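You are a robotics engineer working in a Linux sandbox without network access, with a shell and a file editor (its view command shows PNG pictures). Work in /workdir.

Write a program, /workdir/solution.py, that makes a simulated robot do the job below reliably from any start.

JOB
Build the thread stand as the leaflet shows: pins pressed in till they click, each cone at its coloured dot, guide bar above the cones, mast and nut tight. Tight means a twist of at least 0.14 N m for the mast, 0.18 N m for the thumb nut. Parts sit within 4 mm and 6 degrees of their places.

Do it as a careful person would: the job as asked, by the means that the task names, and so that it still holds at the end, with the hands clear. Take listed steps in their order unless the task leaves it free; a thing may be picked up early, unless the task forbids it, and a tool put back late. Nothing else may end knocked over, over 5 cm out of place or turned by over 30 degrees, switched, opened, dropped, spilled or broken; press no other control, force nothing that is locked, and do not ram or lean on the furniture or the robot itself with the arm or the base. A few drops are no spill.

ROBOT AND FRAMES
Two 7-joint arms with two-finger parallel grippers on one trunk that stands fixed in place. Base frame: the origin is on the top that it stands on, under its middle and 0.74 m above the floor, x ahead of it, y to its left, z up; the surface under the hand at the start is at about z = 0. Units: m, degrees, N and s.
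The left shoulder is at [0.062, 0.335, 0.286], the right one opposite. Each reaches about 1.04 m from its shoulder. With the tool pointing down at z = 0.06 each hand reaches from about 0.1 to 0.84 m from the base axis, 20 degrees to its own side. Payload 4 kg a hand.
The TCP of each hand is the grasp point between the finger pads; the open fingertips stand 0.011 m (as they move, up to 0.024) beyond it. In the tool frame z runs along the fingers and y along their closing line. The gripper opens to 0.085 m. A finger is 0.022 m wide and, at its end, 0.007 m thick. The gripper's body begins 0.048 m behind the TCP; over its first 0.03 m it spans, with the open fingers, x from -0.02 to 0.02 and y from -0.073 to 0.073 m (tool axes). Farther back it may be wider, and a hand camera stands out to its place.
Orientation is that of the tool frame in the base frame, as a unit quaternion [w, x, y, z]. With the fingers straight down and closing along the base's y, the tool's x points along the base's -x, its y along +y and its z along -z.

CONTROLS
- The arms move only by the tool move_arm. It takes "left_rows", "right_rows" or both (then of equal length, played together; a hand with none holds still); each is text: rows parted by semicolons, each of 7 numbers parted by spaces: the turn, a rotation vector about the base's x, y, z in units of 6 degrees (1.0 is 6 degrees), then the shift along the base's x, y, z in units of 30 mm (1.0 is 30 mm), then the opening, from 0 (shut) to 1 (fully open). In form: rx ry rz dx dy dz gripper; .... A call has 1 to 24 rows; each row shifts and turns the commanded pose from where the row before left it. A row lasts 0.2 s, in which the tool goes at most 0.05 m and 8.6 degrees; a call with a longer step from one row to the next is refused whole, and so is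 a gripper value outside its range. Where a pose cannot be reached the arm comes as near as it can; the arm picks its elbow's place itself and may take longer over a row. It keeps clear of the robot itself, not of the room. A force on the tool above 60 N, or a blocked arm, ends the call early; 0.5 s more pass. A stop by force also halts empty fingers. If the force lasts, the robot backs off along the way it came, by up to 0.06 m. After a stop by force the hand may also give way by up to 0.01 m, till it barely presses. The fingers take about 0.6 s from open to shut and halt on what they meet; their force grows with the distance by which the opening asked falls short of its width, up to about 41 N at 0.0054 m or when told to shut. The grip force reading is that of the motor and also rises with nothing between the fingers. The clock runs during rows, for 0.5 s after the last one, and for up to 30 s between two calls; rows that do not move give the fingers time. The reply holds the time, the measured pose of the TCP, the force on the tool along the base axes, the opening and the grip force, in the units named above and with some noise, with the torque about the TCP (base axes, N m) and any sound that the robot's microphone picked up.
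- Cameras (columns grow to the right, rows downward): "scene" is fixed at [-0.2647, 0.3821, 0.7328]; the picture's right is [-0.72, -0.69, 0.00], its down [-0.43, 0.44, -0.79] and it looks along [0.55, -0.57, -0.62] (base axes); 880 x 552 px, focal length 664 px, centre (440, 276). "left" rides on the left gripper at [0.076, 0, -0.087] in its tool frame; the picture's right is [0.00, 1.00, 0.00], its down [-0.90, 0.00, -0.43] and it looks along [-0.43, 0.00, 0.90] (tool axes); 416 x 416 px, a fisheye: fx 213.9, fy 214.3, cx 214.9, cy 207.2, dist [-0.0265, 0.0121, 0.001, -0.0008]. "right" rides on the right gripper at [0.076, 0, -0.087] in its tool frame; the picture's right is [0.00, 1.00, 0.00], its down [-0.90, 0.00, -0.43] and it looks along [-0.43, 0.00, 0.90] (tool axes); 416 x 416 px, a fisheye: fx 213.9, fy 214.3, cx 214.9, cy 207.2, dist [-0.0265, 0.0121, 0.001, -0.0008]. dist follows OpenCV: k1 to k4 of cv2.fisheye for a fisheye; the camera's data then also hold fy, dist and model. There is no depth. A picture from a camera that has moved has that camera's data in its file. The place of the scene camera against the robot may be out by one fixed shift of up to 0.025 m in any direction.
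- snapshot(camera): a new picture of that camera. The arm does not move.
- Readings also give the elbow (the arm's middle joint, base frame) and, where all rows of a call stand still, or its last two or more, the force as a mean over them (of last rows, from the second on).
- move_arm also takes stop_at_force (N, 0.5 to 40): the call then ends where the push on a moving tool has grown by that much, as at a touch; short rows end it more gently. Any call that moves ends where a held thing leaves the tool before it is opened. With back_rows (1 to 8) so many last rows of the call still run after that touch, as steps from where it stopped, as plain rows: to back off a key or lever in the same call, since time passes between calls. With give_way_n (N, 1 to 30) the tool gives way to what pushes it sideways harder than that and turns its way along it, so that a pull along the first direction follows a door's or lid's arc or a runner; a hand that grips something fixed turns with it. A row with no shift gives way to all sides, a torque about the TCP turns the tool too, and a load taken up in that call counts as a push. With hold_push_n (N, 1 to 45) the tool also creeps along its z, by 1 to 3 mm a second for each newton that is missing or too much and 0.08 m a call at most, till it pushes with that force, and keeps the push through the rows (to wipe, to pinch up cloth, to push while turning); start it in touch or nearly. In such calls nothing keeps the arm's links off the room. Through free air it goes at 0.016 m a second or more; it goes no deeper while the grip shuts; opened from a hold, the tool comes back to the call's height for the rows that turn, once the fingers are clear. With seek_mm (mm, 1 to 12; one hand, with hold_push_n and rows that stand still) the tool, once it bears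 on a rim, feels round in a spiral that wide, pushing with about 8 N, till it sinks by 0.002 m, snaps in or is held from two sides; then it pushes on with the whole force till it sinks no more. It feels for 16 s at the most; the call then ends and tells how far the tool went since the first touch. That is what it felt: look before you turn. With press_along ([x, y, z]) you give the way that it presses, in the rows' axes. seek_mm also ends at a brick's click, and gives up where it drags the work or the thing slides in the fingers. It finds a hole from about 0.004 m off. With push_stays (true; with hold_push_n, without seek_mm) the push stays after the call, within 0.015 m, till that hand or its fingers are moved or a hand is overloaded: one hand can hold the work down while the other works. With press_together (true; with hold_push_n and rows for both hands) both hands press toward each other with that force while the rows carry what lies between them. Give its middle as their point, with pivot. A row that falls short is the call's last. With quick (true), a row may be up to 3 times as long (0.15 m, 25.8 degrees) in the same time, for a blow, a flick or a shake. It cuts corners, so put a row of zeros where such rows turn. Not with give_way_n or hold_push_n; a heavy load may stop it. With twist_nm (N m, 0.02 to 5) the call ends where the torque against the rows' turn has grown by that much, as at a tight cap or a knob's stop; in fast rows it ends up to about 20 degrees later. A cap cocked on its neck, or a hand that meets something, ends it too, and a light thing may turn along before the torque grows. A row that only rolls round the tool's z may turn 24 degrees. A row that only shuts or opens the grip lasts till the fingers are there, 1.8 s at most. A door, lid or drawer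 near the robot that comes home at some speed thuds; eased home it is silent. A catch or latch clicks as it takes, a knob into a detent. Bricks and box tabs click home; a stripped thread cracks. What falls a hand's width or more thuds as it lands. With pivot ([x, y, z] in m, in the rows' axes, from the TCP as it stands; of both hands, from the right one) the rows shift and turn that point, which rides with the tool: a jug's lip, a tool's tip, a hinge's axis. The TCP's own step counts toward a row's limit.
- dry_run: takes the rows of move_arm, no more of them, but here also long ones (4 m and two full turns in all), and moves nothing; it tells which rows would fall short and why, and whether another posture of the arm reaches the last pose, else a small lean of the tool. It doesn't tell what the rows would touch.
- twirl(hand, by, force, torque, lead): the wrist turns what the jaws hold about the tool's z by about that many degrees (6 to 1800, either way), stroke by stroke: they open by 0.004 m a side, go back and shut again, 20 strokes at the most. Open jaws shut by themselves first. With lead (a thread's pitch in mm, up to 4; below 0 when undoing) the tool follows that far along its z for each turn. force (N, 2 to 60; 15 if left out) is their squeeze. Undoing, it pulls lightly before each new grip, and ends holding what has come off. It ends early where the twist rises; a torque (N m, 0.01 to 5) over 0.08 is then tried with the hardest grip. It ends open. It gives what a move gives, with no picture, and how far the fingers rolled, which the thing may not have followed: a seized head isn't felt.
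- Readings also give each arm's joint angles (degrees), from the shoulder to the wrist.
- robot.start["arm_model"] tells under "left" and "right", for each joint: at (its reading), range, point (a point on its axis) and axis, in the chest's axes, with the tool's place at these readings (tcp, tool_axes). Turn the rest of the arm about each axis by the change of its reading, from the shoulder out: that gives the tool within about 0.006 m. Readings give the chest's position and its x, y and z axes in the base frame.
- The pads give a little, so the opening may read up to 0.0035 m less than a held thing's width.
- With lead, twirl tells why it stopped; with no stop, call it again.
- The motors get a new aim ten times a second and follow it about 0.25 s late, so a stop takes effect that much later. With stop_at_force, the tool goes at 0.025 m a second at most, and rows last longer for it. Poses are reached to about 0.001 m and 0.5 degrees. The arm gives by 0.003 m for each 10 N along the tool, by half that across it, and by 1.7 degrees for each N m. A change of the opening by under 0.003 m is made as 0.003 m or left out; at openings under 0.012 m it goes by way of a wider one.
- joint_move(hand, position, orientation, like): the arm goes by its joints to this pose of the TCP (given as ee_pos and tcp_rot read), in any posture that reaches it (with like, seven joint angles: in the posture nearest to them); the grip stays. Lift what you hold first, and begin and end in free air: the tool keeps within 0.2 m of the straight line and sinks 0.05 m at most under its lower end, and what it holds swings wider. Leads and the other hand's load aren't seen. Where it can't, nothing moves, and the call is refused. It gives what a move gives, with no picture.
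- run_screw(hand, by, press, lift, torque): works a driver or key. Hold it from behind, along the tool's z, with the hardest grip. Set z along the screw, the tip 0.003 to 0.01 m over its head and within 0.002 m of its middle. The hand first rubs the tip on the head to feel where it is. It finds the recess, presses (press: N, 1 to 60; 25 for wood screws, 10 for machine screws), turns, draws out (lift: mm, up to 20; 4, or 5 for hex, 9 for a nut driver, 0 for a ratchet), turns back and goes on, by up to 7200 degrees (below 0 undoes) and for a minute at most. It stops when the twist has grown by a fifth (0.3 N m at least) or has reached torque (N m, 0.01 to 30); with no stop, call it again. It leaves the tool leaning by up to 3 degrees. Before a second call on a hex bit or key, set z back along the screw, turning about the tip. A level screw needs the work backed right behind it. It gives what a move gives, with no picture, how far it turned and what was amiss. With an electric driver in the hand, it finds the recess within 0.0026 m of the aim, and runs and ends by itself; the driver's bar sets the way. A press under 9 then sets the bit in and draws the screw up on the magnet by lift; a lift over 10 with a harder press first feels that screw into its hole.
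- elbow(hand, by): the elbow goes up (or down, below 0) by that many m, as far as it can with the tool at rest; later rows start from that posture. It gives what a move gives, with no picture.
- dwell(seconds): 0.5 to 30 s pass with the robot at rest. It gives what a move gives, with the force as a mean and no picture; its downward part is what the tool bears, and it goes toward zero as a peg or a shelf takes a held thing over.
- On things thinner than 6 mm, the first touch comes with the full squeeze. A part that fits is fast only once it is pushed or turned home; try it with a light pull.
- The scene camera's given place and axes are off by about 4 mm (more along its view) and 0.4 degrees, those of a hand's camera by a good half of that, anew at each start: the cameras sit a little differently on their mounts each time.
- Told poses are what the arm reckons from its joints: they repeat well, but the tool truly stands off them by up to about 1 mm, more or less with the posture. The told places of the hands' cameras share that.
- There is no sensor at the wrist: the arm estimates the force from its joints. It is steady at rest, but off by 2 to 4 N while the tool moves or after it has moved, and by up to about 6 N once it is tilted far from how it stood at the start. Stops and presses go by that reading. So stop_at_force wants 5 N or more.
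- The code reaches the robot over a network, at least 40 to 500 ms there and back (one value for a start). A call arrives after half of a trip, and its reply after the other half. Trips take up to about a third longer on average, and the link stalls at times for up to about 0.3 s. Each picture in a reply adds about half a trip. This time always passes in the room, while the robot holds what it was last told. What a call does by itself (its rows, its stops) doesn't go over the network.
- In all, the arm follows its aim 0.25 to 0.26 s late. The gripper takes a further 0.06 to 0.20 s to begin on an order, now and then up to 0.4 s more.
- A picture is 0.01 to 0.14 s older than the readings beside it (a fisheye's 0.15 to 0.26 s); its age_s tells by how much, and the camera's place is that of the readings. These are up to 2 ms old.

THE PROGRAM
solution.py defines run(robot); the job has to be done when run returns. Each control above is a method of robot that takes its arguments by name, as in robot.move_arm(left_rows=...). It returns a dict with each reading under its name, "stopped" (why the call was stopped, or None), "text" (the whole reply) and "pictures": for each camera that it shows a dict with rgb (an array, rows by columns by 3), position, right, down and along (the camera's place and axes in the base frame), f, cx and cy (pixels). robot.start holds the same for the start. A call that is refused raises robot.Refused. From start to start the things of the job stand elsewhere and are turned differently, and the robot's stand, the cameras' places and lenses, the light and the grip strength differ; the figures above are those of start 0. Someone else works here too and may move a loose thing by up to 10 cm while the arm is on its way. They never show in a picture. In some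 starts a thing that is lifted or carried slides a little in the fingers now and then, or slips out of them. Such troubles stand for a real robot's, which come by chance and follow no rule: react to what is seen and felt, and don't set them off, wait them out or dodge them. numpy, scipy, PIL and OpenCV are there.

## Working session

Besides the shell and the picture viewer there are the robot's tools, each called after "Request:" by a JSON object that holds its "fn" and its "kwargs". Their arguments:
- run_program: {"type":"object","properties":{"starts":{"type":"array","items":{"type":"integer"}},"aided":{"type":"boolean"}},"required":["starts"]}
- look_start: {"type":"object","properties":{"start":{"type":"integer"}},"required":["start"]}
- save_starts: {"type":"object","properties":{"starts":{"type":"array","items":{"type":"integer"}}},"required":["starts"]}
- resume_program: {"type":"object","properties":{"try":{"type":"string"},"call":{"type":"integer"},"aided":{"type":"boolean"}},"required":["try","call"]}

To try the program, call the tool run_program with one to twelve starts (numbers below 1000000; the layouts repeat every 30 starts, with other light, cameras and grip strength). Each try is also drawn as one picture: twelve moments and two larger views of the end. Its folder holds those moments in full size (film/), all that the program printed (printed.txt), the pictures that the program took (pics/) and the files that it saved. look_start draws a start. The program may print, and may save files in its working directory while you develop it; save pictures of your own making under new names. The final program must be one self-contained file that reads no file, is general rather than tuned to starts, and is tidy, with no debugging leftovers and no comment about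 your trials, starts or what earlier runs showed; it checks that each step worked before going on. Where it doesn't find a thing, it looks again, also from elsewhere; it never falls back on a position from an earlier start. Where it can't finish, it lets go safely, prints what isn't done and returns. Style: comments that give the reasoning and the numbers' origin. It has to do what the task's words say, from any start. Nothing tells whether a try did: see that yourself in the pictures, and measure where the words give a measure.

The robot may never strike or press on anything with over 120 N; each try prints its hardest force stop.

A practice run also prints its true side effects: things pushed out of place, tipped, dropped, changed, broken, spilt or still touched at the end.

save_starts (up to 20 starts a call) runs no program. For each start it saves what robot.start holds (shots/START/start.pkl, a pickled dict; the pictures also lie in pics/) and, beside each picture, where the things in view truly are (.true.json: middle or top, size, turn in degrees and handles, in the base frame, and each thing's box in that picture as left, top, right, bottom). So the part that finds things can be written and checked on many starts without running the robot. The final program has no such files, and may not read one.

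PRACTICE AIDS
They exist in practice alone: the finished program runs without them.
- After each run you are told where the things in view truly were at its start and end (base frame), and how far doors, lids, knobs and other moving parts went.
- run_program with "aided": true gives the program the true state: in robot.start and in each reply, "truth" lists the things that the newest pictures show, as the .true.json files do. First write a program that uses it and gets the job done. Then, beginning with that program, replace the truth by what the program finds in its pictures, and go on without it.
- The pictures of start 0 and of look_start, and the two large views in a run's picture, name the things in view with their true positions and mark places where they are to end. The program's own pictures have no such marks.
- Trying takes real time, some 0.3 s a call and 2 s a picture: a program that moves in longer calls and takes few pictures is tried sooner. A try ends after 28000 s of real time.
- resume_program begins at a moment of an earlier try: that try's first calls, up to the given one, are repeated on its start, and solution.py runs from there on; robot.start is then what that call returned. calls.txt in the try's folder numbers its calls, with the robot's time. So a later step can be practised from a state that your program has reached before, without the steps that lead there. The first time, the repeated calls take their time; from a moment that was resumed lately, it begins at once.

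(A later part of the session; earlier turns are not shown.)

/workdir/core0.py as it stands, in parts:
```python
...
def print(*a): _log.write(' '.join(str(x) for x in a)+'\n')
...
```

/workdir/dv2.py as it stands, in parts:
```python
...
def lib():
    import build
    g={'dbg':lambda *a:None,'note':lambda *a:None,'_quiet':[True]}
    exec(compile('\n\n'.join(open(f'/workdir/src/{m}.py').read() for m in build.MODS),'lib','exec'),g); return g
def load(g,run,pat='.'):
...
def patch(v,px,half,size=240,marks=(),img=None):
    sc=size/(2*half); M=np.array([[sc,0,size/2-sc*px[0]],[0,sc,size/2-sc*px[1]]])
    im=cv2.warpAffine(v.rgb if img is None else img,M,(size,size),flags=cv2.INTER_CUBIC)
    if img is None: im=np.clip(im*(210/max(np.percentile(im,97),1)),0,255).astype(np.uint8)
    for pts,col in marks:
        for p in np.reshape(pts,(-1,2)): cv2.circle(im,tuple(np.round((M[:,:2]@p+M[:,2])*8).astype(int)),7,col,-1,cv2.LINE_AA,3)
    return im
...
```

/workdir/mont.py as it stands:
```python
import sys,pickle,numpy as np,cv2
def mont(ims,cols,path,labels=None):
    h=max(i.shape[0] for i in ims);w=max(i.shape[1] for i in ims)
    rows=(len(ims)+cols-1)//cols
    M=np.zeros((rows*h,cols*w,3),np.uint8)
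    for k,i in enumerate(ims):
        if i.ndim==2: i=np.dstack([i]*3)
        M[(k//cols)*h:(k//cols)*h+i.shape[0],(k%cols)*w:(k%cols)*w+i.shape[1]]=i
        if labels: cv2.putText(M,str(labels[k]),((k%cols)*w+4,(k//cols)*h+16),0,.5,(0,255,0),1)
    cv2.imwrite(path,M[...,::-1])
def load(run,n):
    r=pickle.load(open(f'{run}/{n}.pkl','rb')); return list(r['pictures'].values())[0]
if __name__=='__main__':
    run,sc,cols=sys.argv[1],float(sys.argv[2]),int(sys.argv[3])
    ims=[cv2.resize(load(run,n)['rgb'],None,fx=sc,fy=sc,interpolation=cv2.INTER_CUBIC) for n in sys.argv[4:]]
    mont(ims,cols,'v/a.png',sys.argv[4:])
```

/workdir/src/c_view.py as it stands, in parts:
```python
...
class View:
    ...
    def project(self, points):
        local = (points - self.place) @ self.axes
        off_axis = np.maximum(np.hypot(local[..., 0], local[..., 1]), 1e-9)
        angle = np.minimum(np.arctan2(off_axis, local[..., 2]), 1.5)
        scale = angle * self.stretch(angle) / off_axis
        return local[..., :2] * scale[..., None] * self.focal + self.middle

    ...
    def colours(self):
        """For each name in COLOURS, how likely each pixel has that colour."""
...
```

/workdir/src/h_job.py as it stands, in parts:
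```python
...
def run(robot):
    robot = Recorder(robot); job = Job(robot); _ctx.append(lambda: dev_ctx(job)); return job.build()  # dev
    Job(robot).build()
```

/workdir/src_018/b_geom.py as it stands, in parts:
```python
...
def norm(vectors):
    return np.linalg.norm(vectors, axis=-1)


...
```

```bash
cd /workdir && cp -r src src_020 && python3 st.py '020_*' | cut -c1-150 | grep -v touches | head -230
```

```text
020_start61 
   mast: #104 p024 note FAULT slide
   pin at 2: #162 p030 note FAULT astray
   pin at 2: #162 p030 TROUBLE faked
   pin at 2: #175 p031 note down 0.0053 0 [-0.5  0.2  1.2]
   pin at 1: #247 p043 note FAULT slide
   pin at 1: #266 p045 slide 6.0443
   yellow cone at 2: #351 p054 note FAULT drop [ 0.1973 -0.2975  0.1334]
   yellow cone at 2: #354 p054 TROUBLE the part slipped out of the fingers
   yellow cone at 2: #393 p066 note inspect cone 0.6733734 [ 0.3493 -0.336   0.019 ] 95 170
   yellow cone at 2: #393 p066 note relay 299 left lean -20 65 upright 75 to [0.387  0.0917 0.2544]
   yellow cone at 2: #411 p067 note down -0.0028 9 [-1.3 -1.1 -0.8]
   yellow cone at 2: #426 p070 note inspect cone 0.76453537 [0.3796 0.0811 0.031 ] 0 0
   cap at 2: #500 p079 note FAULT drop [0.2594 0.0482 0.171 ]
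   cap at 2: #503 p079 TROUBLE the part slipped out of the fingers
   cap at 2: #543 p091 note inspect cap 0.5391237 [0.2577 0.0468 0.008 ] 0 0
   cap at 1: #586 p096 note FAULT drop [0.1747 0.1626 0.1683]
   cap at 1: #589 p096 TROUBLE the part slipped out of the fingers
   cap at 1: #627 p108 note inspect cap 0.50823873 [0.172  0.1607 0.008 ] 0 0
   bar: #684 p115 note FAULT skew 9
   bar: #702 p119 TROUBLE it is not on its place
   bar: #737 p131 TROUBLE no loose bar is in view
   bar: #773 p143 TROUBLE no loose bar is in view
   bar: #811 p155 TROUBLE no loose bar is in view
   bar: #847 p167 TROUBLE no loose bar is in view
   bar: #884 p179 TROUBLE no loose bar is in view
   bar: #885 p180 note FAILED the bar failed 6 times
020_start62 
   mast: #104 p024 note FAULT astray
   mast: #104 p024 TROUBLE faked
   mast: #117 p025 note down 0.012 0 [0.8 1.3 1.5]
   pin at 2: #218 p040 note FAULT astray
   pin at 2: #218 p040 TROUBLE faked
   pin at 2: #228 p041 note down 0.0048 0 [ 1.6  0.4 -0.4]
   pin at 3: #316 p055 note FAULT nopress
   pin at 3: no click
   pin at 3: #329 p055 note pressed True 0.015 True [ 0.5 -0.4  8. ]
   seat at 2: #342 p056 note FAULT drop [0.3308 0.2363 0.1211]
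   seat at 2: #345 p056 TROUBLE the part slipped out of the fingers
   seat at 2: #384 p068 note inspect seat 0.66072345 [0.3162 0.2395 0.0065] 0 0
   yellow cone at 2: #459 p077 TROUBLE the part slipped out of the fingers
   yellow cone at 2: #501 p089 note inspect cone 0.743464 [ 0.2858 -0.19    0.031 ] 0 0
   yellow cone at 2: #512 p090 TROUBLE the part slipped out of the fingers
   yellow cone at 2: #551 p102 note inspect cone 0.6606993 [ 0.2883 -0.1923  0.031 ] 0 0
   yellow cone at 2: #563 p103 note FAULT drop [ 0.2883 -0.193   0.1563]
   yellow cone at 2: #566 p103 TROUBLE the part slipped out of the fingers
   yellow cone at 2: #605 p115 note inspect cone 0.6080794 [ 0.23   -0.2415  0.019 ] 95 -112
   yellow cone at 2: #615 p118 note inspect cone 0.40819016 [ 0.192 -0.234  0.031] 0 0
   yellow cone at 2: #615 p118 TROUBLE no hand gets at the cone
   yellow cone at 2: #651 p130 note inspect cone 0.628311 [ 0.2303 -0.2417  0.019 ] 95 -112
   yellow cone at 2: #651 p130 TROUBLE no hand gets at the cone
   yellow cone at 2: #687 p142 note inspect cone 0.6599476 [ 0.231  -0.2412  0.019 ] 95 -110
   yellow cone at 2: #687 p142 TROUBLE no hand gets at the cone
   yellow cone at 2: #688 p143 note FAILED the yellow cone at socket 2 failed 6 times
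   green cone at 3: #701 p144 note FAULT drop [ 0.4201 -0.2703  0.1114]
   green cone at 3: #704 p144 TROUBLE the part slipped out of the fingers
   green cone at 3: #741 p156 note inspect cone 0.61010164 [ 0.2302 -0.2413  0.019 ] 95 -112
   green cone at 3: #750 p159 note inspect cone 0.77520967 [ 0.3008 -0.2835  0.019 ] 95 146
   green cone at 3: #750 p159 note relay 82 left lean -20 65 upright 75 to [ 0.3752 -0.386   0.2644]
   green cone at 3: #765 p160 note down 0.0025 10 [2.3 0.5 0.4]
   green cone at 3: #779 p163 note inspect cone 0.76990557 [ 0.3753 -0.3902  0.031 ] 0 0
   cap at 2: #823 p168 note FAULT drop [0.3658 0.1572 0.1604]
   cap at 2: #826 p168 TROUBLE the part slipped out of the fingers
   cap at 2: #866 p180 note inspect cone 0.61104554 [ 0.23   -0.2415  0.019 ] 95 -112
   cap at 2: #877 p183 note inspect cap 0.4845439 [0.373  0.1568 0.008 ] 0 0
   cap at 2: #901 p186 TROUBLE it does not go on
   cap at 2: #909 p187 note down -0.0035 0 [ 0.2  0.  -1.1]
   cap at 2: #950 p198 note inspect cone 0.60507196 [ 0.2298 -0.2412  0.019 ] 95 -112
   cap at 2: #961 p201 note inspect cap 0.5213225 [0.4207 0.248  0.008 ] 0 0
   cap at 2: #985 p204 TROUBLE it does not go on
   cap at 2: #993 p205 note down -0.0004 0 [ 0.3  0.2 -1.1]
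   cap at 2: #1032 p216 note inspect cone 0.6704993 [ 0.2307 -0.2413  0.019 ] 95 -112
   cap at 2: #1042 p219 note inspect cap 0.48218855 [0.3735 0.156  0.008 ] 0 0
   cap at 2: #1066 p222 TROUBLE it does not go on
   cap at 2: #1074 p223 note down 0.0002 0 [ 2.6  0.2 -0.4]
   cap at 2: #1115 p234 note inspect cone 0.59313625 [ 0.2302 -0.241   0.019 ] 95 -112
   cap at 2: #1125 p237 note inspect cap 0.5025055 [0.3735 0.1572 0.008 ] 0 0
   cap at 2: #1146 p240 TROUBLE it does not go on
   cap at 2: #1154 p241 note down -0.0001 0 [ 0.8 -1.5  0.1]
   cap at 2: #1193 p252 note inspect cone 0.66512483 [ 0.2307 -0.2417  0.019 ] 95 -112
   cap at 2: #1203 p255 note inspect cap 0.48802885 [0.3743 0.1552 0.008 ] 0 0
   cap at 2: #1227 p258 TROUBLE it does not go on
   cap at 2: #1228 p259 note FAILED the cap at socket 2 failed 6 times
   cap at 2: #1235 p259 note down -0.0 0 [ 0.8  0.2 -0.4]
   cap at 3: #1252 p260 note FAULT drop [0.4667 0.3278 0.1116]
   cap at 3: #1255 p260 TROUBLE the part slipped out of the fingers
   cap at 3: #1293 p272 note inspect cone 0.66528195 [ 0.2303 -0.2413  0.019 ] 95 -112
   cap at 3: #1303 p275 note inspect cap 0.5274338 [0.4773 0.3213 0.008 ] 0 0
   cap at 3: #1313 p278 note inspect cap 0.50081235 [0.4198 0.2455 0.008 ] 0 0
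   bar: #1369 p285 note FAULT skew 9
   bar: #1388 p289 TROUBLE it is not on its place
   bar: #1424 p301 note inspect cone 0.5905189 [ 0.2303 -0.2415  0.019 ] 95 -112
   bar: #1431 p302 TROUBLE the bar is no longer where it was
   bar: #1468 p314 note inspect cone 0.61363345 [ 0.2305 -0.2415  0.019 ] 95 -110
   bar: #1475 p315 TROUBLE the bar is no longer where it was
   bar: #1514 p327 note inspect cone 0.6057521 [ 0.2298 -0.2415  0.019 ] 95 -112
   bar: #1521 p328 TROUBLE the bar is no longer where it was
   bar: #1559 p340 note inspect cone 0.60710907 [ 0.2307 -0.2412  0.019 ] 95 -112
   bar: #1566 p341 TROUBLE the bar is no longer where it was
   bar: #1603 p353 note inspect cone 0.64805305 [ 0.2307 -0.2418  0.019 ] 95 -112
   bar: #1610 p354 TROUBLE the bar is no longer where it was
   bar: #1611 p355 note FAILED the bar failed 6 times
020_start63 
   mast: #104 p024 note FAULT slide
   pin at 1: #159 p030 note FAULT astray
   pin at 1: #159 p030 TROUBLE faked
   pin at 1: #172 p031 note down 0.0051 0 [-1.  -1.4  0.3]
   pin at 4: #245 p043 note FAULT slide
   pin at 4: #265 p045 slide 5.804
   seat at 1: #291 p046 note FAULT drop [0.3981 0.0428 0.0883]
   seat at 1: #294 p046 TROUBLE the part slipped out of the fingers
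   seat at 1: #333 p058 note inspect seat 0.6723325 [0.4012 0.0502 0.0065] 0 0
   seat at 4: #384 p065 TROUBLE the base is not where it was
   seat at 4: #393 p066 note down 0.0001 0 [ 1.2 -1.2  1.6]
   seat at 4: #436 p077 note inspect seat 0.7100186 [0.1808 0.096  0.0065] 0 0
   red cone at 1: #477 p082 note FAULT drop [ 0.3404 -0.6397  0.0417]
   red cone at 1: #480 p082 TROUBLE the part slipped out of the fingers
   red cone at 1: #518 p094 note inspect cone 0.7034357 [ 0.3412 -0.64    0.031 ] 0 0
   cap at 1: #591 p103 note FAULT drop [0.2638 0.0571 0.1342]
   cap at 1: #594 p103 TROUBLE the part slipped out of the fingers
   cap at 1: #631 p115 note inspect cap 0.5528617 [0.2638 0.0567 0.008 ] 0 0
   cap at 4: #674 p120 note FAULT drop [0.2635 0.0567 0.0817]
   cap at 4: #677 p120 TROUBLE the part slipped out of the fingers
   cap at 4: #715 p132 note inspect cap 0.3546879 [0.2533 0.0473 0.0118] 117 133
   bar: #770 p139 note FAULT skew -9
   bar: #788 p143 TROUBLE it is not on its place
   bar: #825 p155 note inspect cap 0.3980337 [0.2527 0.0465 0.0118] 117 135
   bar: #825 p155 TROUBLE no hand gets at the bar
   bar: #860 p167 note inspect cap 0.35679683 [0.2527 0.0472 0.0118] 117 137
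   bar: #860 p167 TROUBLE no hand gets at the bar
   bar: #896 p179 note inspect cap 0.33096066 [0.2532 0.0468 0.0118] 117 135
   bar: #896 p179 TROUBLE no hand gets at the bar
   bar: #933 p191 note inspect cap 0.39943013 [0.2523 0.0458 0.0118] 117 135
   bar: #933 p191 TROUBLE no hand gets at the bar
   bar: #969 p203 note inspect cap 0.3597227 [0.253  0.0463 0.0118] 117 137
   bar: #969 p203 TROUBLE no hand gets at the bar
   bar: #970 p204 note FAILED the bar failed 6 times
020_start64 
   mast: #107 p024 note FAULT aside [0.4978 0.0076 0.0997]
   mast: #110 p024 TROUBLE the part slipped out of the fingers
   mast: #148 p036 note inspect mast 0.34562668 [0.3782 0.1733 0.0114] 88 95
   mast: #157 p037 TROUBLE the fingers did not close on the mast
   mast: #197 p049 note inspect mast 0.36667132 [0.379  0.1733 0.0114] 88 95
   mast: #206 p050 TROUBLE the fingers did not close on the mast
   mast: #244 p062 note inspect mast 0.34673992 [0.3792 0.18   0.0114] 88 94
   mast: #252 p063 TROUBLE the fingers did not close on the mast
   mast: #292 p075 note inspect mast 0.3486534 [0.3812 0.1735 0.0114] 88 94
   mast: #301 p076 TROUBLE the fingers did not close on the mast
   mast: #330 p085 TROUBLE the left arm finds no clear way
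   mast: #331 p086 note FAILED the mast failed 6 times
020_start65 
   mast: #107 p024 note FAULT aside [ 0.4167 -0.301   0.0997]
   mast: #110 p024 TROUBLE the part slipped out of the fingers
   mast: #148 p036 note inspect mast 0.28189906 [ 0.3867 -0.1547  0.0114] 88 88
   mast: #156 p037 TROUBLE the fingers did not close on the mast
   mast: #198 p049 note inspect mast 0.11040604 [-0.003   0.4053  0.0114] 88 56
   mast: #198 p049 TROUBLE the left arm finds no clear way
   mast: #199 p050 TROUBLE the left arm finds no clear way
   mast: #200 p051 TROUBLE the left arm finds no clear way
   mast: #201 p052 TROUBLE the left arm finds no clear way
   mast: #202 p053 note FAILED the mast failed 6 times
020_start66 
   mast: #107 p024 note FAULT aside [ 0.5024 -0.3428  0.0994]
   mast: #110 p024 TROUBLE the part slipped out of the fingers
   mast: #149 p036 note inspect mast 0.35159707 [ 0.379  -0.3755  0.0114] 88 -89
   mast: #157 p037 TROUBLE the fingers did not close on the mast
   mast: #197 p049 note inspect mast 0.33815047 [ 0.3802 -0.3757  0.0114] 88 -89
   mast: #205 p050 TROUBLE the fingers did not close on the mast
   mast: #244 p062 note inspect mast 0.33538675 [ 0.3793 -0.3922  0.0114] 88 -89
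   mast: #244 p062 TROUBLE no hand gets at the mast
   mast: #281 p074 note inspect mast 0.3249413 [ 0.3797 -0.3822  0.0114] 88 -89
   mast: #289 p075 TROUBLE the fingers did not close on the mast
   mast: #328 p087 note inspect mast 0.33556926 [ 0.3795 -0.3775  0.0114] 88 -89
   mast: #336 p088 TROUBLE the fingers did not close on the mast
   mast: #337 p089 note FAILED the mast failed 6 times
020_start67 
   mast: #104 p024 note FAULT astray
   mast: #104 p024 TROUBLE faked
   mast: #114 p025 note down 0.0119 0 [0.4 0.5 1.5]
   pin at 1: #215 p040 note FAULT astray
   pin at 1: #215 p040 TROUBLE faked
   pin at 1: #228 p041 note down 0.0049 0 [-0.2  1.4  1.7]
   pin at 3: #304 p053 note FAULT slide
   seat at 1: #336 p056 note FAULT drop [0.3184 0.1411 0.0578]
   seat at 1: #339 p056 TROUBLE the part slipped out of the fingers
   seat at 1: #376 p068 note inspect seat 0.74934435 [0.3468 0.1448 0.0065] 0 0
   red cone at 1: #448 p077 note FAULT drop [ 0.3086 -0.4126  0.1792]
   red cone at 1: #451 p077 TROUBLE the part slipped out of the fingers
   red cone at 1: #480 p086 TROUBLE the right arm finds no clear way
   red cone at 1: #518 p096 TROUBLE the right arm finds no clear way
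   red cone at 1: #543 p104 TROUBLE the left arm finds no clear way
   red cone at 1: #570 p113 TROUBLE the left arm finds no clear way
   red cone at 1: #597 p122 TROUBLE the left arm finds no clear way
   red cone at 1: #598 p123 note FAILED the red cone at socket 1 failed 6 times
   green cone at 3: #611 p124 note FAULT drop [ 0.3179 -0.2538  0.0469]
   green cone at 3: #614 p124 TROUBLE the part slipped out of the fingers
   green cone at 3: #652 p136 note inspect cone 0.7544146 [ 0.3182 -0.3055  0.019 ] 95 -73
   green cone at 3: #652 p136 TROUBLE the left arm finds no clear way
   green cone at 3: #688 p148 note inspect cone 0.769675 [ 0.3183 -0.3052  0.019 ] 95 -73
   green cone at 3: #688 p148 TROUBLE the left arm finds no clear way
   green cone at 3: #724 p160 note inspect cone 0.78174156 [ 0.318  -0.3057  0.019 ] 95 -73
   green cone at 3: #730 p161 TROUBLE the right arm finds no clear way
   green cone at 3: #764 p172 note inspect cone 0.7600343 [ 0.3182 -0.3057  0.019 ] 95 -73
   green cone at 3: #765 p172 TROUBLE the right arm finds no clear way
   green cone at 3: #799 p183 note inspect cone 0.76062995 [ 0.3183 -0.3057  0.019 ] 95 -73
   green cone at 3: #810 p186 note inspect cone 0.077275805 [-0.0827  0.1195  0.019 ] 95 4
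   green cone at 3: #820 p188 note inspect cone 0.13563192 [-0.0997 -0.0302  0.019 ] 95 -17
   green cone at 3: #820 p188 TROUBLE the left arm finds no clear way
   green cone at 3: #821 p189 note FAILED the green cone at socket 3 failed 6 times
   cap at 1: #835 p190 note FAULT drop [ 0.2891 -0.0508  0.1065]
   cap at 1: #838 p190 TROUBLE the part slipped out of the fingers
   cap at 1: #875 p202 note inspect cone 0.770699 [ 0.3182 -0.3057  0.019 ] 95 -73
   cap at 1: #875 p202 TROUBLE the left arm finds no clear way
   cap at 1: #911 p214 note inspect cone 0.75761515 [ 0.3183 -0.3055  0.019 ] 95 -73
   cap at 1: #911 p214 TROUBLE the left arm finds no clear way
   cap at 1: #947 p226 note inspect cone 0.7621595 [ 0.3183 -0.3057  0.019 ] 95 -73
   cap at 1: #959 p229 note inspect cone 0.105296396 [-0.1008  0.1937  0.019 ] 95 17
   cap at 1: #967 p231 TROUBLE the left arm finds no clear way
   cap at 1: #1001 p242 note inspect cone 0.7624059 [ 0.3182 -0.3057  0.019 ] 95 -73
   cap at 1: #1002 p242 TROUBLE the right arm finds no clear way
   cap at 1: #1036 p253 note inspect cone 0.76205784 [ 0.318  -0.3058  0.019 ] 95 -73
   cap at 1: #1055 p255 TROUBLE the right arm finds no clear way
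   cap at 1: #1055 p255 note FAILED the cap at socket 1 failed 6 times
   cap at 3: #1067 p256 note FAULT drop [0.4572 0.1858 0.1546]
   cap at 3: #1070 p256 TROUBLE the part slipped out of the fingers
   cap at 3: #1108 p268 note inspect cone 0.77219415 [ 0.318  -0.3055  0.019 ] 95 -73
   cap at 3: #1120 p270 TROUBLE the left arm finds no clear way
   cap at 3: #1154 p281 note inspect cone 0.7636679 [ 0.3178 -0.3057  0.019 ] 95 -73
   cap at 3: #1169 p284 note inspect cone 0.003749648 [-0.053   0.1305  0.031 ] 0 0
   cap at 3: #1169 p284 TROUBLE the left arm finds no clear way
```

```bash
cd /workdir && for s in 68 69 70; do python3 st.py "020_start$s" | cut -c1-150 | grep -v touches | head -48; done; cat dv.py; ls runs/020_start68 | grep -v pkl
```

```text
020_start68 
   mast: #104 p024 note FAULT astray
   mast: #104 p024 TROUBLE faked
   mast: #114 p025 note down 0.012 0 [0.7 0.3 0.9]
   pin at 3: #207 p039 note FAULT astray
   pin at 3: #207 p039 TROUBLE faked
   pin at 3: #220 p040 note down 0.0047 0 [ 1.2 -0.4  1.8]
   pin at 3: #280 p051 slide -0.0989
   pin at 1: #304 p052 note FAULT slide
   pin at 1: #324 p054 slide 6.5588
   seat at 3: #346 p055 TROUBLE the seat is no longer where it was
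   seat at 3: #385 p067 note inspect seat 0.7184078 [0.1397 0.1383 0.0065] 0 0
   seat at 3: #396 p068 TROUBLE the part slipped out of the fingers
   seat at 3: #437 p080 note inspect seat 0.68600607 [0.1442 0.1522 0.0065] 0 0
   seat at 3: #449 p081 note FAULT drop [0.3125 0.0324 0.1689]
   seat at 3: #452 p081 TROUBLE the part slipped out of the fingers
   seat at 3: #489 p093 note inspect seat 0.72202235 [0.3152 0.0415 0.0065] 0 0
   seat at 1: #541 p100 TROUBLE the base is not where it was
   seat at 1: #549 p101 note down -0.0 0 [ 1.5 -1.4  1.7]
   seat at 1: #590 p112 note inspect seat 0.7470792 [0.1442 0.1517 0.0065] 0 0
   green cone at 3: #633 p117 note FAULT drop [ 0.2714 -0.4909  0.1615]
   green cone at 3: #636 p117 TROUBLE the part slipped out of the fingers
   green cone at 3: #675 p129 note inspect cone 0.6858711 [ 0.3933 -0.3975  0.019 ] 95 -154
   green cone at 3: #675 p129 note relay 267 right lean -10 65 upright 85 to [ 0.3578 -0.0109  0.2752]
   green cone at 3: #687 p130 TROUBLE the part slipped out of the fingers
   green cone at 3: #725 p142 note inspect cone 0.6928449 [0.3282 0.0563 0.031 ] 0 0
   red cone at 1: #769 p147 TROUBLE the part slipped out of the fingers
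   red cone at 1: #809 p159 note inspect cone 0.6211243 [ 0.4285 -0.5755  0.019 ] 95 -38
   red cone at 1: #809 p159 note relay 319 right lean -10 65 upright 85 to [ 0.3432 -0.6394  0.2562]
   red cone at 1: #817 p160 TROUBLE the fingers met something on their way down
   red cone at 1: #855 p172 note inspect cone 0.6555654 [ 0.4287 -0.5758  0.019 ] 95 -38
   red cone at 1: #855 p172 note relay 374 right lean -20 -20 upright -115 to [ 0.3568 -0.6273  0.2509]
   red cone at 1: #870 p173 note down 0.0003 95 [ 1.8 -1.6 -0.6]
   red cone at 1: #884 p176 note inspect cone 0.62075514 [ 0.3545 -0.636   0.019 ] 95 -110
   red cone at 1: #884 p176 note relay 62 right lean -30 65 upright 65 to [ 0.352  -0.0068  0.2617]
   red cone at 1: #900 p177 note down 0.0008 0 [-4.  -0.7  2. ]
   red cone at 1: #914 p180 note inspect cone 0.67267114 [ 0.3627 -0.0146  0.031 ] 0 0
   cap at 3: #959 p185 note FAULT drop [0.3771 0.0712 0.0932]
   cap at 3: #962 p185 TROUBLE the part slipped out of the fingers
   cap at 3: #1002 p197 note inspect cap 0.53691 [0.3772 0.0705 0.008 ] 0 0
   cap at 1: #1046 p202 note FAULT drop [ 0.1546 -0.1326  0.0404]
   cap at 1: #1049 p202 TROUBLE the part slipped out of the fingers
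   cap at 1: #1088 p214 note inspect cap 0.53034574 [ 0.1592 -0.132   0.008 ] 0 0
   bar: #1131 p219 note FAULT drop [ 0.3324 -0.2466  0.0768]
   bar: #1134 p219 TROUBLE the part slipped out of the fingers
   bar: #1174 p229 TROUBLE the part slipped out of the fingers
   nut: #1247 p243 note FAULT drop [0.2966 0.1023 0.0871]
   nut: #1250 p243 TROUBLE the part slipped out of the fingers
020_start69 
   mast: #107 p024 note FAULT aside [ 0.4883 -0.2733  0.0994]
   mast: #110 p024 TROUBLE the part slipped out of the fingers
   mast: #149 p036 note inspect mast 0.3328404 [ 0.381  -0.3713  0.0114] 88 -89
   mast: #157 p037 TROUBLE the fingers did not close on the mast
   mast: #196 p049 note inspect mast 0.3472308 [ 0.3812 -0.3713  0.0114] 88 -89
   mast: #204 p050 TROUBLE the fingers did not close on the mast
   mast: #243 p062 note inspect mast 0.33897045 [ 0.3813 -0.3713  0.0114] 88 -89
   mast: #251 p063 TROUBLE the fingers did not close on the mast
   mast: #291 p075 note inspect mast 0.33280084 [ 0.3817 -0.3713  0.0114] 88 -90
   mast: #291 p075 TROUBLE no hand gets at the mast
   mast: #328 p087 note inspect mast 0.32234266 [ 0.3815 -0.3713  0.0114] 88 -89
   mast: #328 p087 TROUBLE no hand gets at the mast
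   mast: #329 p088 note FAILED the mast failed 6 times
020_start70 
   mast: #107 p024 note FAULT aside [ 0.4232 -0.3124  0.0998]
   mast: #110 p024 TROUBLE the part slipped out of the fingers
   mast: #149 p036 note inspect mast 0.32672408 [ 0.3338 -0.3463  0.0114] 88 -90
   mast: #149 p036 note relay 483 right lean 50 50 upright 138 to [ 0.3201 -0.5646  0.2464]
   mast: #157 p037 TROUBLE the fingers did not close on the mast
   mast: #196 p049 note inspect mast 0.31798828 [ 0.3343 -0.3503  0.0114] 88 -91
   mast: #204 p050 TROUBLE the fingers did not close on the mast
   mast: #255 p062 early 0.0417
   mast: #267 p062 slide 11.6043
   pin at 2: #311 p065 note FAULT aside [ 0.3763 -0.1887  0.1193]
   pin at 2: #314 p065 TROUBLE the part slipped out of the fingers
   pin at 2: #352 p077 note inspect pin 0.5129253 [ 0.369 -0.233  0.004] 90 56
   pin at 2: #364 p078 TROUBLE the part slipped out of the fingers
   pin at 2: #402 p090 note inspect pin 0.5156558 [ 0.3682 -0.2342  0.004 ] 90 55
   pin at 2: #403 p090 TROUBLE the left arm finds no clear way
   pin at 2: #437 p101 note inspect pin 0.4582943 [ 0.3682 -0.2363  0.004 ] 90 57
   pin at 2: #446 p104 note inspect pin 0.4363302 [ 0.3692 -0.234   0.004 ] 90 57
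   pin at 2: #457 p107 note inspect pin 0.20749418 [ 0.5172 -0.7938  0.004 ] 90 116
   pin at 2: #458 p107 TROUBLE the left arm finds no clear way
   pin at 2: #492 p118 note inspect pin 0.4058927 [ 0.3718 -0.2297  0.004 ] 90 56
   pin at 2: #503 p121 note inspect pin 0.0498098 [0.0017 0.3677 0.004 ] 90 138
   pin at 2: #503 p121 TROUBLE the left arm finds no clear way
   pin at 2: #504 p122 TROUBLE the left arm finds no clear way
   pin at 2: #505 p123 note FAILED the pin at socket 2 failed 6 times
import pickle,glob,sys,os,numpy as np,cv2
from mont import mont
def recs(run): return [pickle.load(open(f,'rb')) for f in sorted(glob.glob(f'{run}/p[0-9][0-9][0-9].pkl'))]
def rec(run,k): return pickle.load(open(f'{run}/p{k:03d}.pkl','rb'))
def lib(*mods):
    g={}; exec(compile(''.join(open(f'/workdir/src/{m}.py').read()+'\n\n' for m in mods),'lib','exec'),g); g.setdefault('dbg',lambda *a:None); return g
def view(g,r,cam=None):
    h=r['hand']; w,x,y,z=r['read'][h+'_tcp_rot']; own=cam is None; cam=cam or g['Camera']()
    v=g['View'](cam,r['pic'],np.array(r['read'][h+'_ee_pos']),g['Rotation'].from_quat([x,y,z,w]).as_matrix(),r['read'][h+'_width']); v.tag=r['tag']; v.hand=h; v.truth=r['truth']
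    if own: cam.learn_wood([v])
    return v
def run_views(g,run):
    cams={h:g['Camera']() for h in ('left','right')}; V=[view(g,r,cams[r['hand']]) for r in recs(run)]
    for h,c in cams.items():
        px=[v for v in V if v.hand==h and v.tag=='survey']
        if px: c.learn_wood(px)
    return V,cams
PAL={'wood':(190,140,80),'white':(255,255,255),'grey':(130,130,130),'black':(0,0,0),'purple':(160,0,200),'red':(255,0,0),'yellow':(255,255,0),'green':(0,200,0),'blue':(0,60,255)}
def classes(v): return (sum(v.colours[k][...,None]*np.array(c) for k,c in PAL.items())*np.where(v.free_depth>1,1,.35)[...,None]).astype(np.uint8)
def shot_views(g,s):
    d=pickle.load(open(f'/workdir/shots/{s}/start.pkl','rb')); out=[]
    for h in ('left','right'):
        out.append(view(g,dict(pic=d['pictures'][h],hand=h,read=d,tag=f'{s}{h[0]}',truth=None)))
    return out
def truth(s):
    import json; th={}
    for c in ['scene','left','right']:
        for t in json.load(open(f'/workdir/shots/{s%30}/pics/000_{c}.true.json'))['things']: th[(t['name'],tuple(t['centre']))]=t
    o={}
    for t in th.values(): o.setdefault(t['name'],[]).append(t)
    return o
SHOTS=sorted(int(s) for s in os.listdir('/workdir/shots'))
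if __name__=='__main__':
    run,sc,cols=sys.argv[1],float(sys.argv[2]),int(sys.argv[3]); ks=[int(a) for a in sys.argv[4:]]
    rs=[rec(run,k) for k in ks]
    mont([cv2.resize(r['pic']['rgb'],None,fx=sc,fy=sc,interpolation=cv2.INTER_CUBIC) for r in rs],cols,'v/a.png',[f"{k} {r['tag']}" for k,r in zip(ks,rs)])
calls.txt
film
film.png
log.txt
pics
printed.txt
solution.py
```

```bash
cd /workdir && grep -v '^  #' runs/020_start70/log.txt | grep -n -A14 'pin row' | cut -c1-260 | tail -75; grep -n "trouble" runs/020_start68/log.txt | tail -3; grep -v '^  #' runs/020_start68/log.txt | tail -5 | cut -c1-200
```

```text
209-   peak 0.6355 [ 0.422 -0.04 ]
210-   peak 0.6223 [0.43  0.012]
211-   next 0.0 [-0.08 -0.8 ]
212-loose [('bar', '', [0.336, -0.24], 0), ('cone', 'red', [0.2, -0.522], 0), ('cone', 'yellow', [0.144, -0.296], 0), ('cone', 'green', [0.334, -0.422], 0), ('cone', 'blue', [0.104, -0.43], 0), ('seat', '', [0.114, 0.026], 0), ('seat', '', [0.24, 0.18], 0), ('
213-plan 36.5319 right 0.0 [ 0.4243 -0.3135  0.012 ] 0 0
214-hover mast 0.2886 [-3.656   4.3713] 0.0
215-width mast 24.8 25.0
216-base fit 0.3743 [-0.7275  0.2425] 0.0
217-base fit 0.4033 [0.     0.1766] 0.0
218-early 0.0417
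219-touch mast [-3.88000e-02  3.28700e-01  4.18043e+01] [ 0.1 -0.7  0. ] False
220-touch mast [ 0.3986  0.2069 41.5893] [ 0.2 -0.9 -1.6] False
--
266:pin row [ 0.418 -0.064  0.   ] 82.0
267-   peak 0.7531 [ 0.422 -0.038]
268-   peak 0.7005 [ 0.414 -0.088]
269-   peak 0.6635 [0.43  0.012]
270-   next 0.0008 [ 0.41  -0.138]
271-   line 0.5785039 [ 0.372 -0.228  0.   ]
272-pose pin [(90, 56, 0.51)]
273-note inspect pin 0.5129253 [ 0.369 -0.233  0.004] 90 56
274-loose [('bar', '', [0.336, -0.24], 0), ('cone', 'red', [0.2, -0.522], 0), ('cone', 'yellow', [0.144, -0.296], 0), ('cone', 'green', [0.334, -0.422], 0), ('cone', 'blue', [0.104, -0.432], 0), ('seat', '', [0.114, 0.026], 0), ('seat', '', [0.24, 0.18], 0), (
275-plan 25.7774 right 2.8365 [ 0.422 -0.038  0.005] 0 0
276-tint 0.1526067
277-hover pin 0.3796 [-0.3127 -0.0746] 0.0
278-width pin 8.1 8.0
279-TROUBLE the part slipped out of the fingers
280-base 0.7789591 [ 0.248 -0.134  0.   ] 90.0
--
310:pin row [ 0.418 -0.064  0.   ] 82.0
311-   peak 0.7067 [ 0.416 -0.088]
312-   peak 0.5785 [0.43  0.012]
313-   next 0.0017 [ 0.426 -0.038]
314-   line 0.56656647 [ 0.374 -0.224  0.   ]
315-pose pin [(90, 55, 0.52)]
316-note inspect pin 0.5156558 [ 0.3682 -0.2342  0.004 ] 90 55
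317-   line 0.40742105 [-0.056  0.352  0.   ]
318-TROUBLE the left arm finds no clear way
319-base 0.794534 [ 0.246 -0.134  0.   ] 90.0
320-base fit 0.4068 [-0.2145  0.2145] 0.1317
321-bar 0.7886603 [ 0.336 -0.24   0.   ] 90.0
322-cone red
323-   peak 0.8424 [ 0.202 -0.522]
324-   next 0.0707 [-0.08   0.098]
--
349:pin row [ 0.424 -0.014  0.   ] 82.0
350-   peak 0.6666 [0.43  0.012]
351-   peak 0.654 [ 0.414 -0.088]
352-   next 0.0008 [ 0.418 -0.044]
353-   line 0.55317324 [ 0.376 -0.222  0.   ]
354-pose pin [(90, 57, 0.46)]
355-note inspect pin 0.4582943 [ 0.3682 -0.2363  0.004 ] 90 57
356-   line 0.3417252 [ 0.35  -0.254  0.   ]
357-pose pin [(90, 57, 0.44)]
358-note inspect pin 0.4363302 [ 0.3692 -0.234   0.004 ] 90 57
359-   line 0.33580858 [ 0.528 -0.8    0.   ]
360-pose pin [(90, 116, 0.21)]
361-note inspect pin 0.20749418 [ 0.5172 -0.7938  0.004 ] 90 116
362-   line 0.29793167 [-0.006  0.378  0.   ]
363-TROUBLE the left arm finds no clear way
--
394:pin row [ 0.424 -0.014  0.   ] 82.0
395-   peak 0.7673 [0.43  0.012]
396-   peak 0.595 [ 0.414 -0.088]
397-   next 0.0081 [ 0.422 -0.04 ]
398-   line 0.5702937 [ 0.374 -0.226  0.   ]
399-pose pin [(90, 56, 0.41)]
400-note inspect pin 0.4058927 [ 0.3718 -0.2297  0.004 ] 90 56
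401-   line 0.4140689 [-0.028  0.374  0.   ]
402-pose pin [(90, 138, 0.05)]
403-note inspect pin 0.0498098 [0.0017 0.3677 0.004 ] 90 138
404-   line 0.2798947 [ 0.4   -0.188  0.   ]
405-TROUBLE the left arm finds no clear way
406-TROUBLE the left arm finds no clear way
407-note FAILED the pin at socket 2 failed 6 times
1627:  #1135 snap p220 left trouble real=2404
1691:  #1176 snap p230 left trouble real=2505
1794:  #1251 snap p244 right trouble real=2701
base fit 0.3785 [-0.1686  0.1686] 0.0
twirled 0.0391 : 0.1 / right_joint angles: [26.8, 0.1, -12.0, 127.2, -0.2, 52.5, 92.4] / right_elbow: [0.062, -0.3349, 0.7069] / chest position: [0.0, -0.0, 0.2858] / chest axes: [[1.0, 0.0, 0.0], [0.
rolled nut 2171.0 the twist at the wrist rose to the torque asked for
base fit 0.3681 [ 0.8196 -0.6557] -0.0483
note skew -0.5093 0.4094
```

```bash
cd /workdir && for r in $(ls runs | grep -E '^01[5-9]'); do python3 st.py "$r" | grep -E 'start|slipped|inspect' | cut -c1-130 | awk 'NR==1{h=$0;next}{if(h){print h;h=""};print}'; done | head -70
```

```text
017_start23 
   seat at 4: #439 p086 TROUBLE the part slipped out of the fingers
017_start5 
   cap at 4: #748 p141 TROUBLE the part slipped out of the fingers
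   bar: #871 p173 TROUBLE the part slipped out of the fingers
018_start36 
   yellow cone at 2: #158 p034 TROUBLE the part slipped out of the fingers
018_start37 
   yellow cone at 2: #159 p034 TROUBLE the part slipped out of the fingers
018_start40 
   green cone at 3: #176 p037 TROUBLE the part slipped out of the fingers
018_start46 
   yellow cone at 2: #158 p034 TROUBLE the part slipped out of the fingers
019_start45 
   seat at 2: #328 p054 note inspect seat 0.6101529 [-0.0263 -0.1418  0.0065] 0 0
019_start53 
   pin at 4: #272 p038 TROUBLE the part slipped out of the fingers
   pin at 4: #344 p059 note inspect pin 0.5377956 [ 0.486  -0.2463  0.004 ] 90 44
019_start60 
   seat at 1: #564 p064 note inspect seat 0.7434179 [0.363  0.187  0.0065] 0 0
```

```bash
cd /workdir && cat > /tmp/t20.py <<'E'
import sys; sys.path.insert(0,'/workdir')
from dv2 import *
g=lib(); globals().update({k:v for k,v in g.items() if not k.startswith('__')})
ims=[];lab=[]
def steel(v): return np.clip(v.tint/0.16,0,1)*sum(v.colours[n] for n in('wood','white','grey'))
def add(v,p,half):
    px=v.project(np.array(p))
    ims.append(patch(v,px,half,220)); lab.append(f'{v.run[-2:]} {v.k}')
    for im in (np.clip(v.tint/0.16,0,1),steel(v)):
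        ims.append(patch(v,px,half,220,img=np.dstack([np.uint8(im*255)]*3))); lab.append('')
V={v.k:v for v in load(g,'020_start70','close|survey')}
print(sorted(V)[-30:])
for k in (75,76,77): add(V[k],[0.369,-0.233,0.004],70)
S=sorted([v for v in V.values() if 79<v.k<88],key=lambda v:norm(v.place-[0.25,-0.13,0]))
for v in S[:3]: add(v,[0.25,-0.13,0.016],90)
V={v.k:v for v in load(g,'019_start53','close')}
for k in (57,58): add(V[k],[0.486,-0.246,0.004],70)
V={v.k:v for v in load(g,'020_start64','close')}
for k in (34,35): add(V[k],[0.378,0.173,0.01],120)
mont(ims,6,'v/a.png',lab)
E
python3 /tmp/t20.py
```

```text
[92, 93, 94, 95, 96, 97, 98, 99, 100, 101, 102, 103, 104, 105, 106, 107, 108, 109, 110, 111, 112, 113, 114, 115, 116, 117, 118, 119, 120, 121]
```

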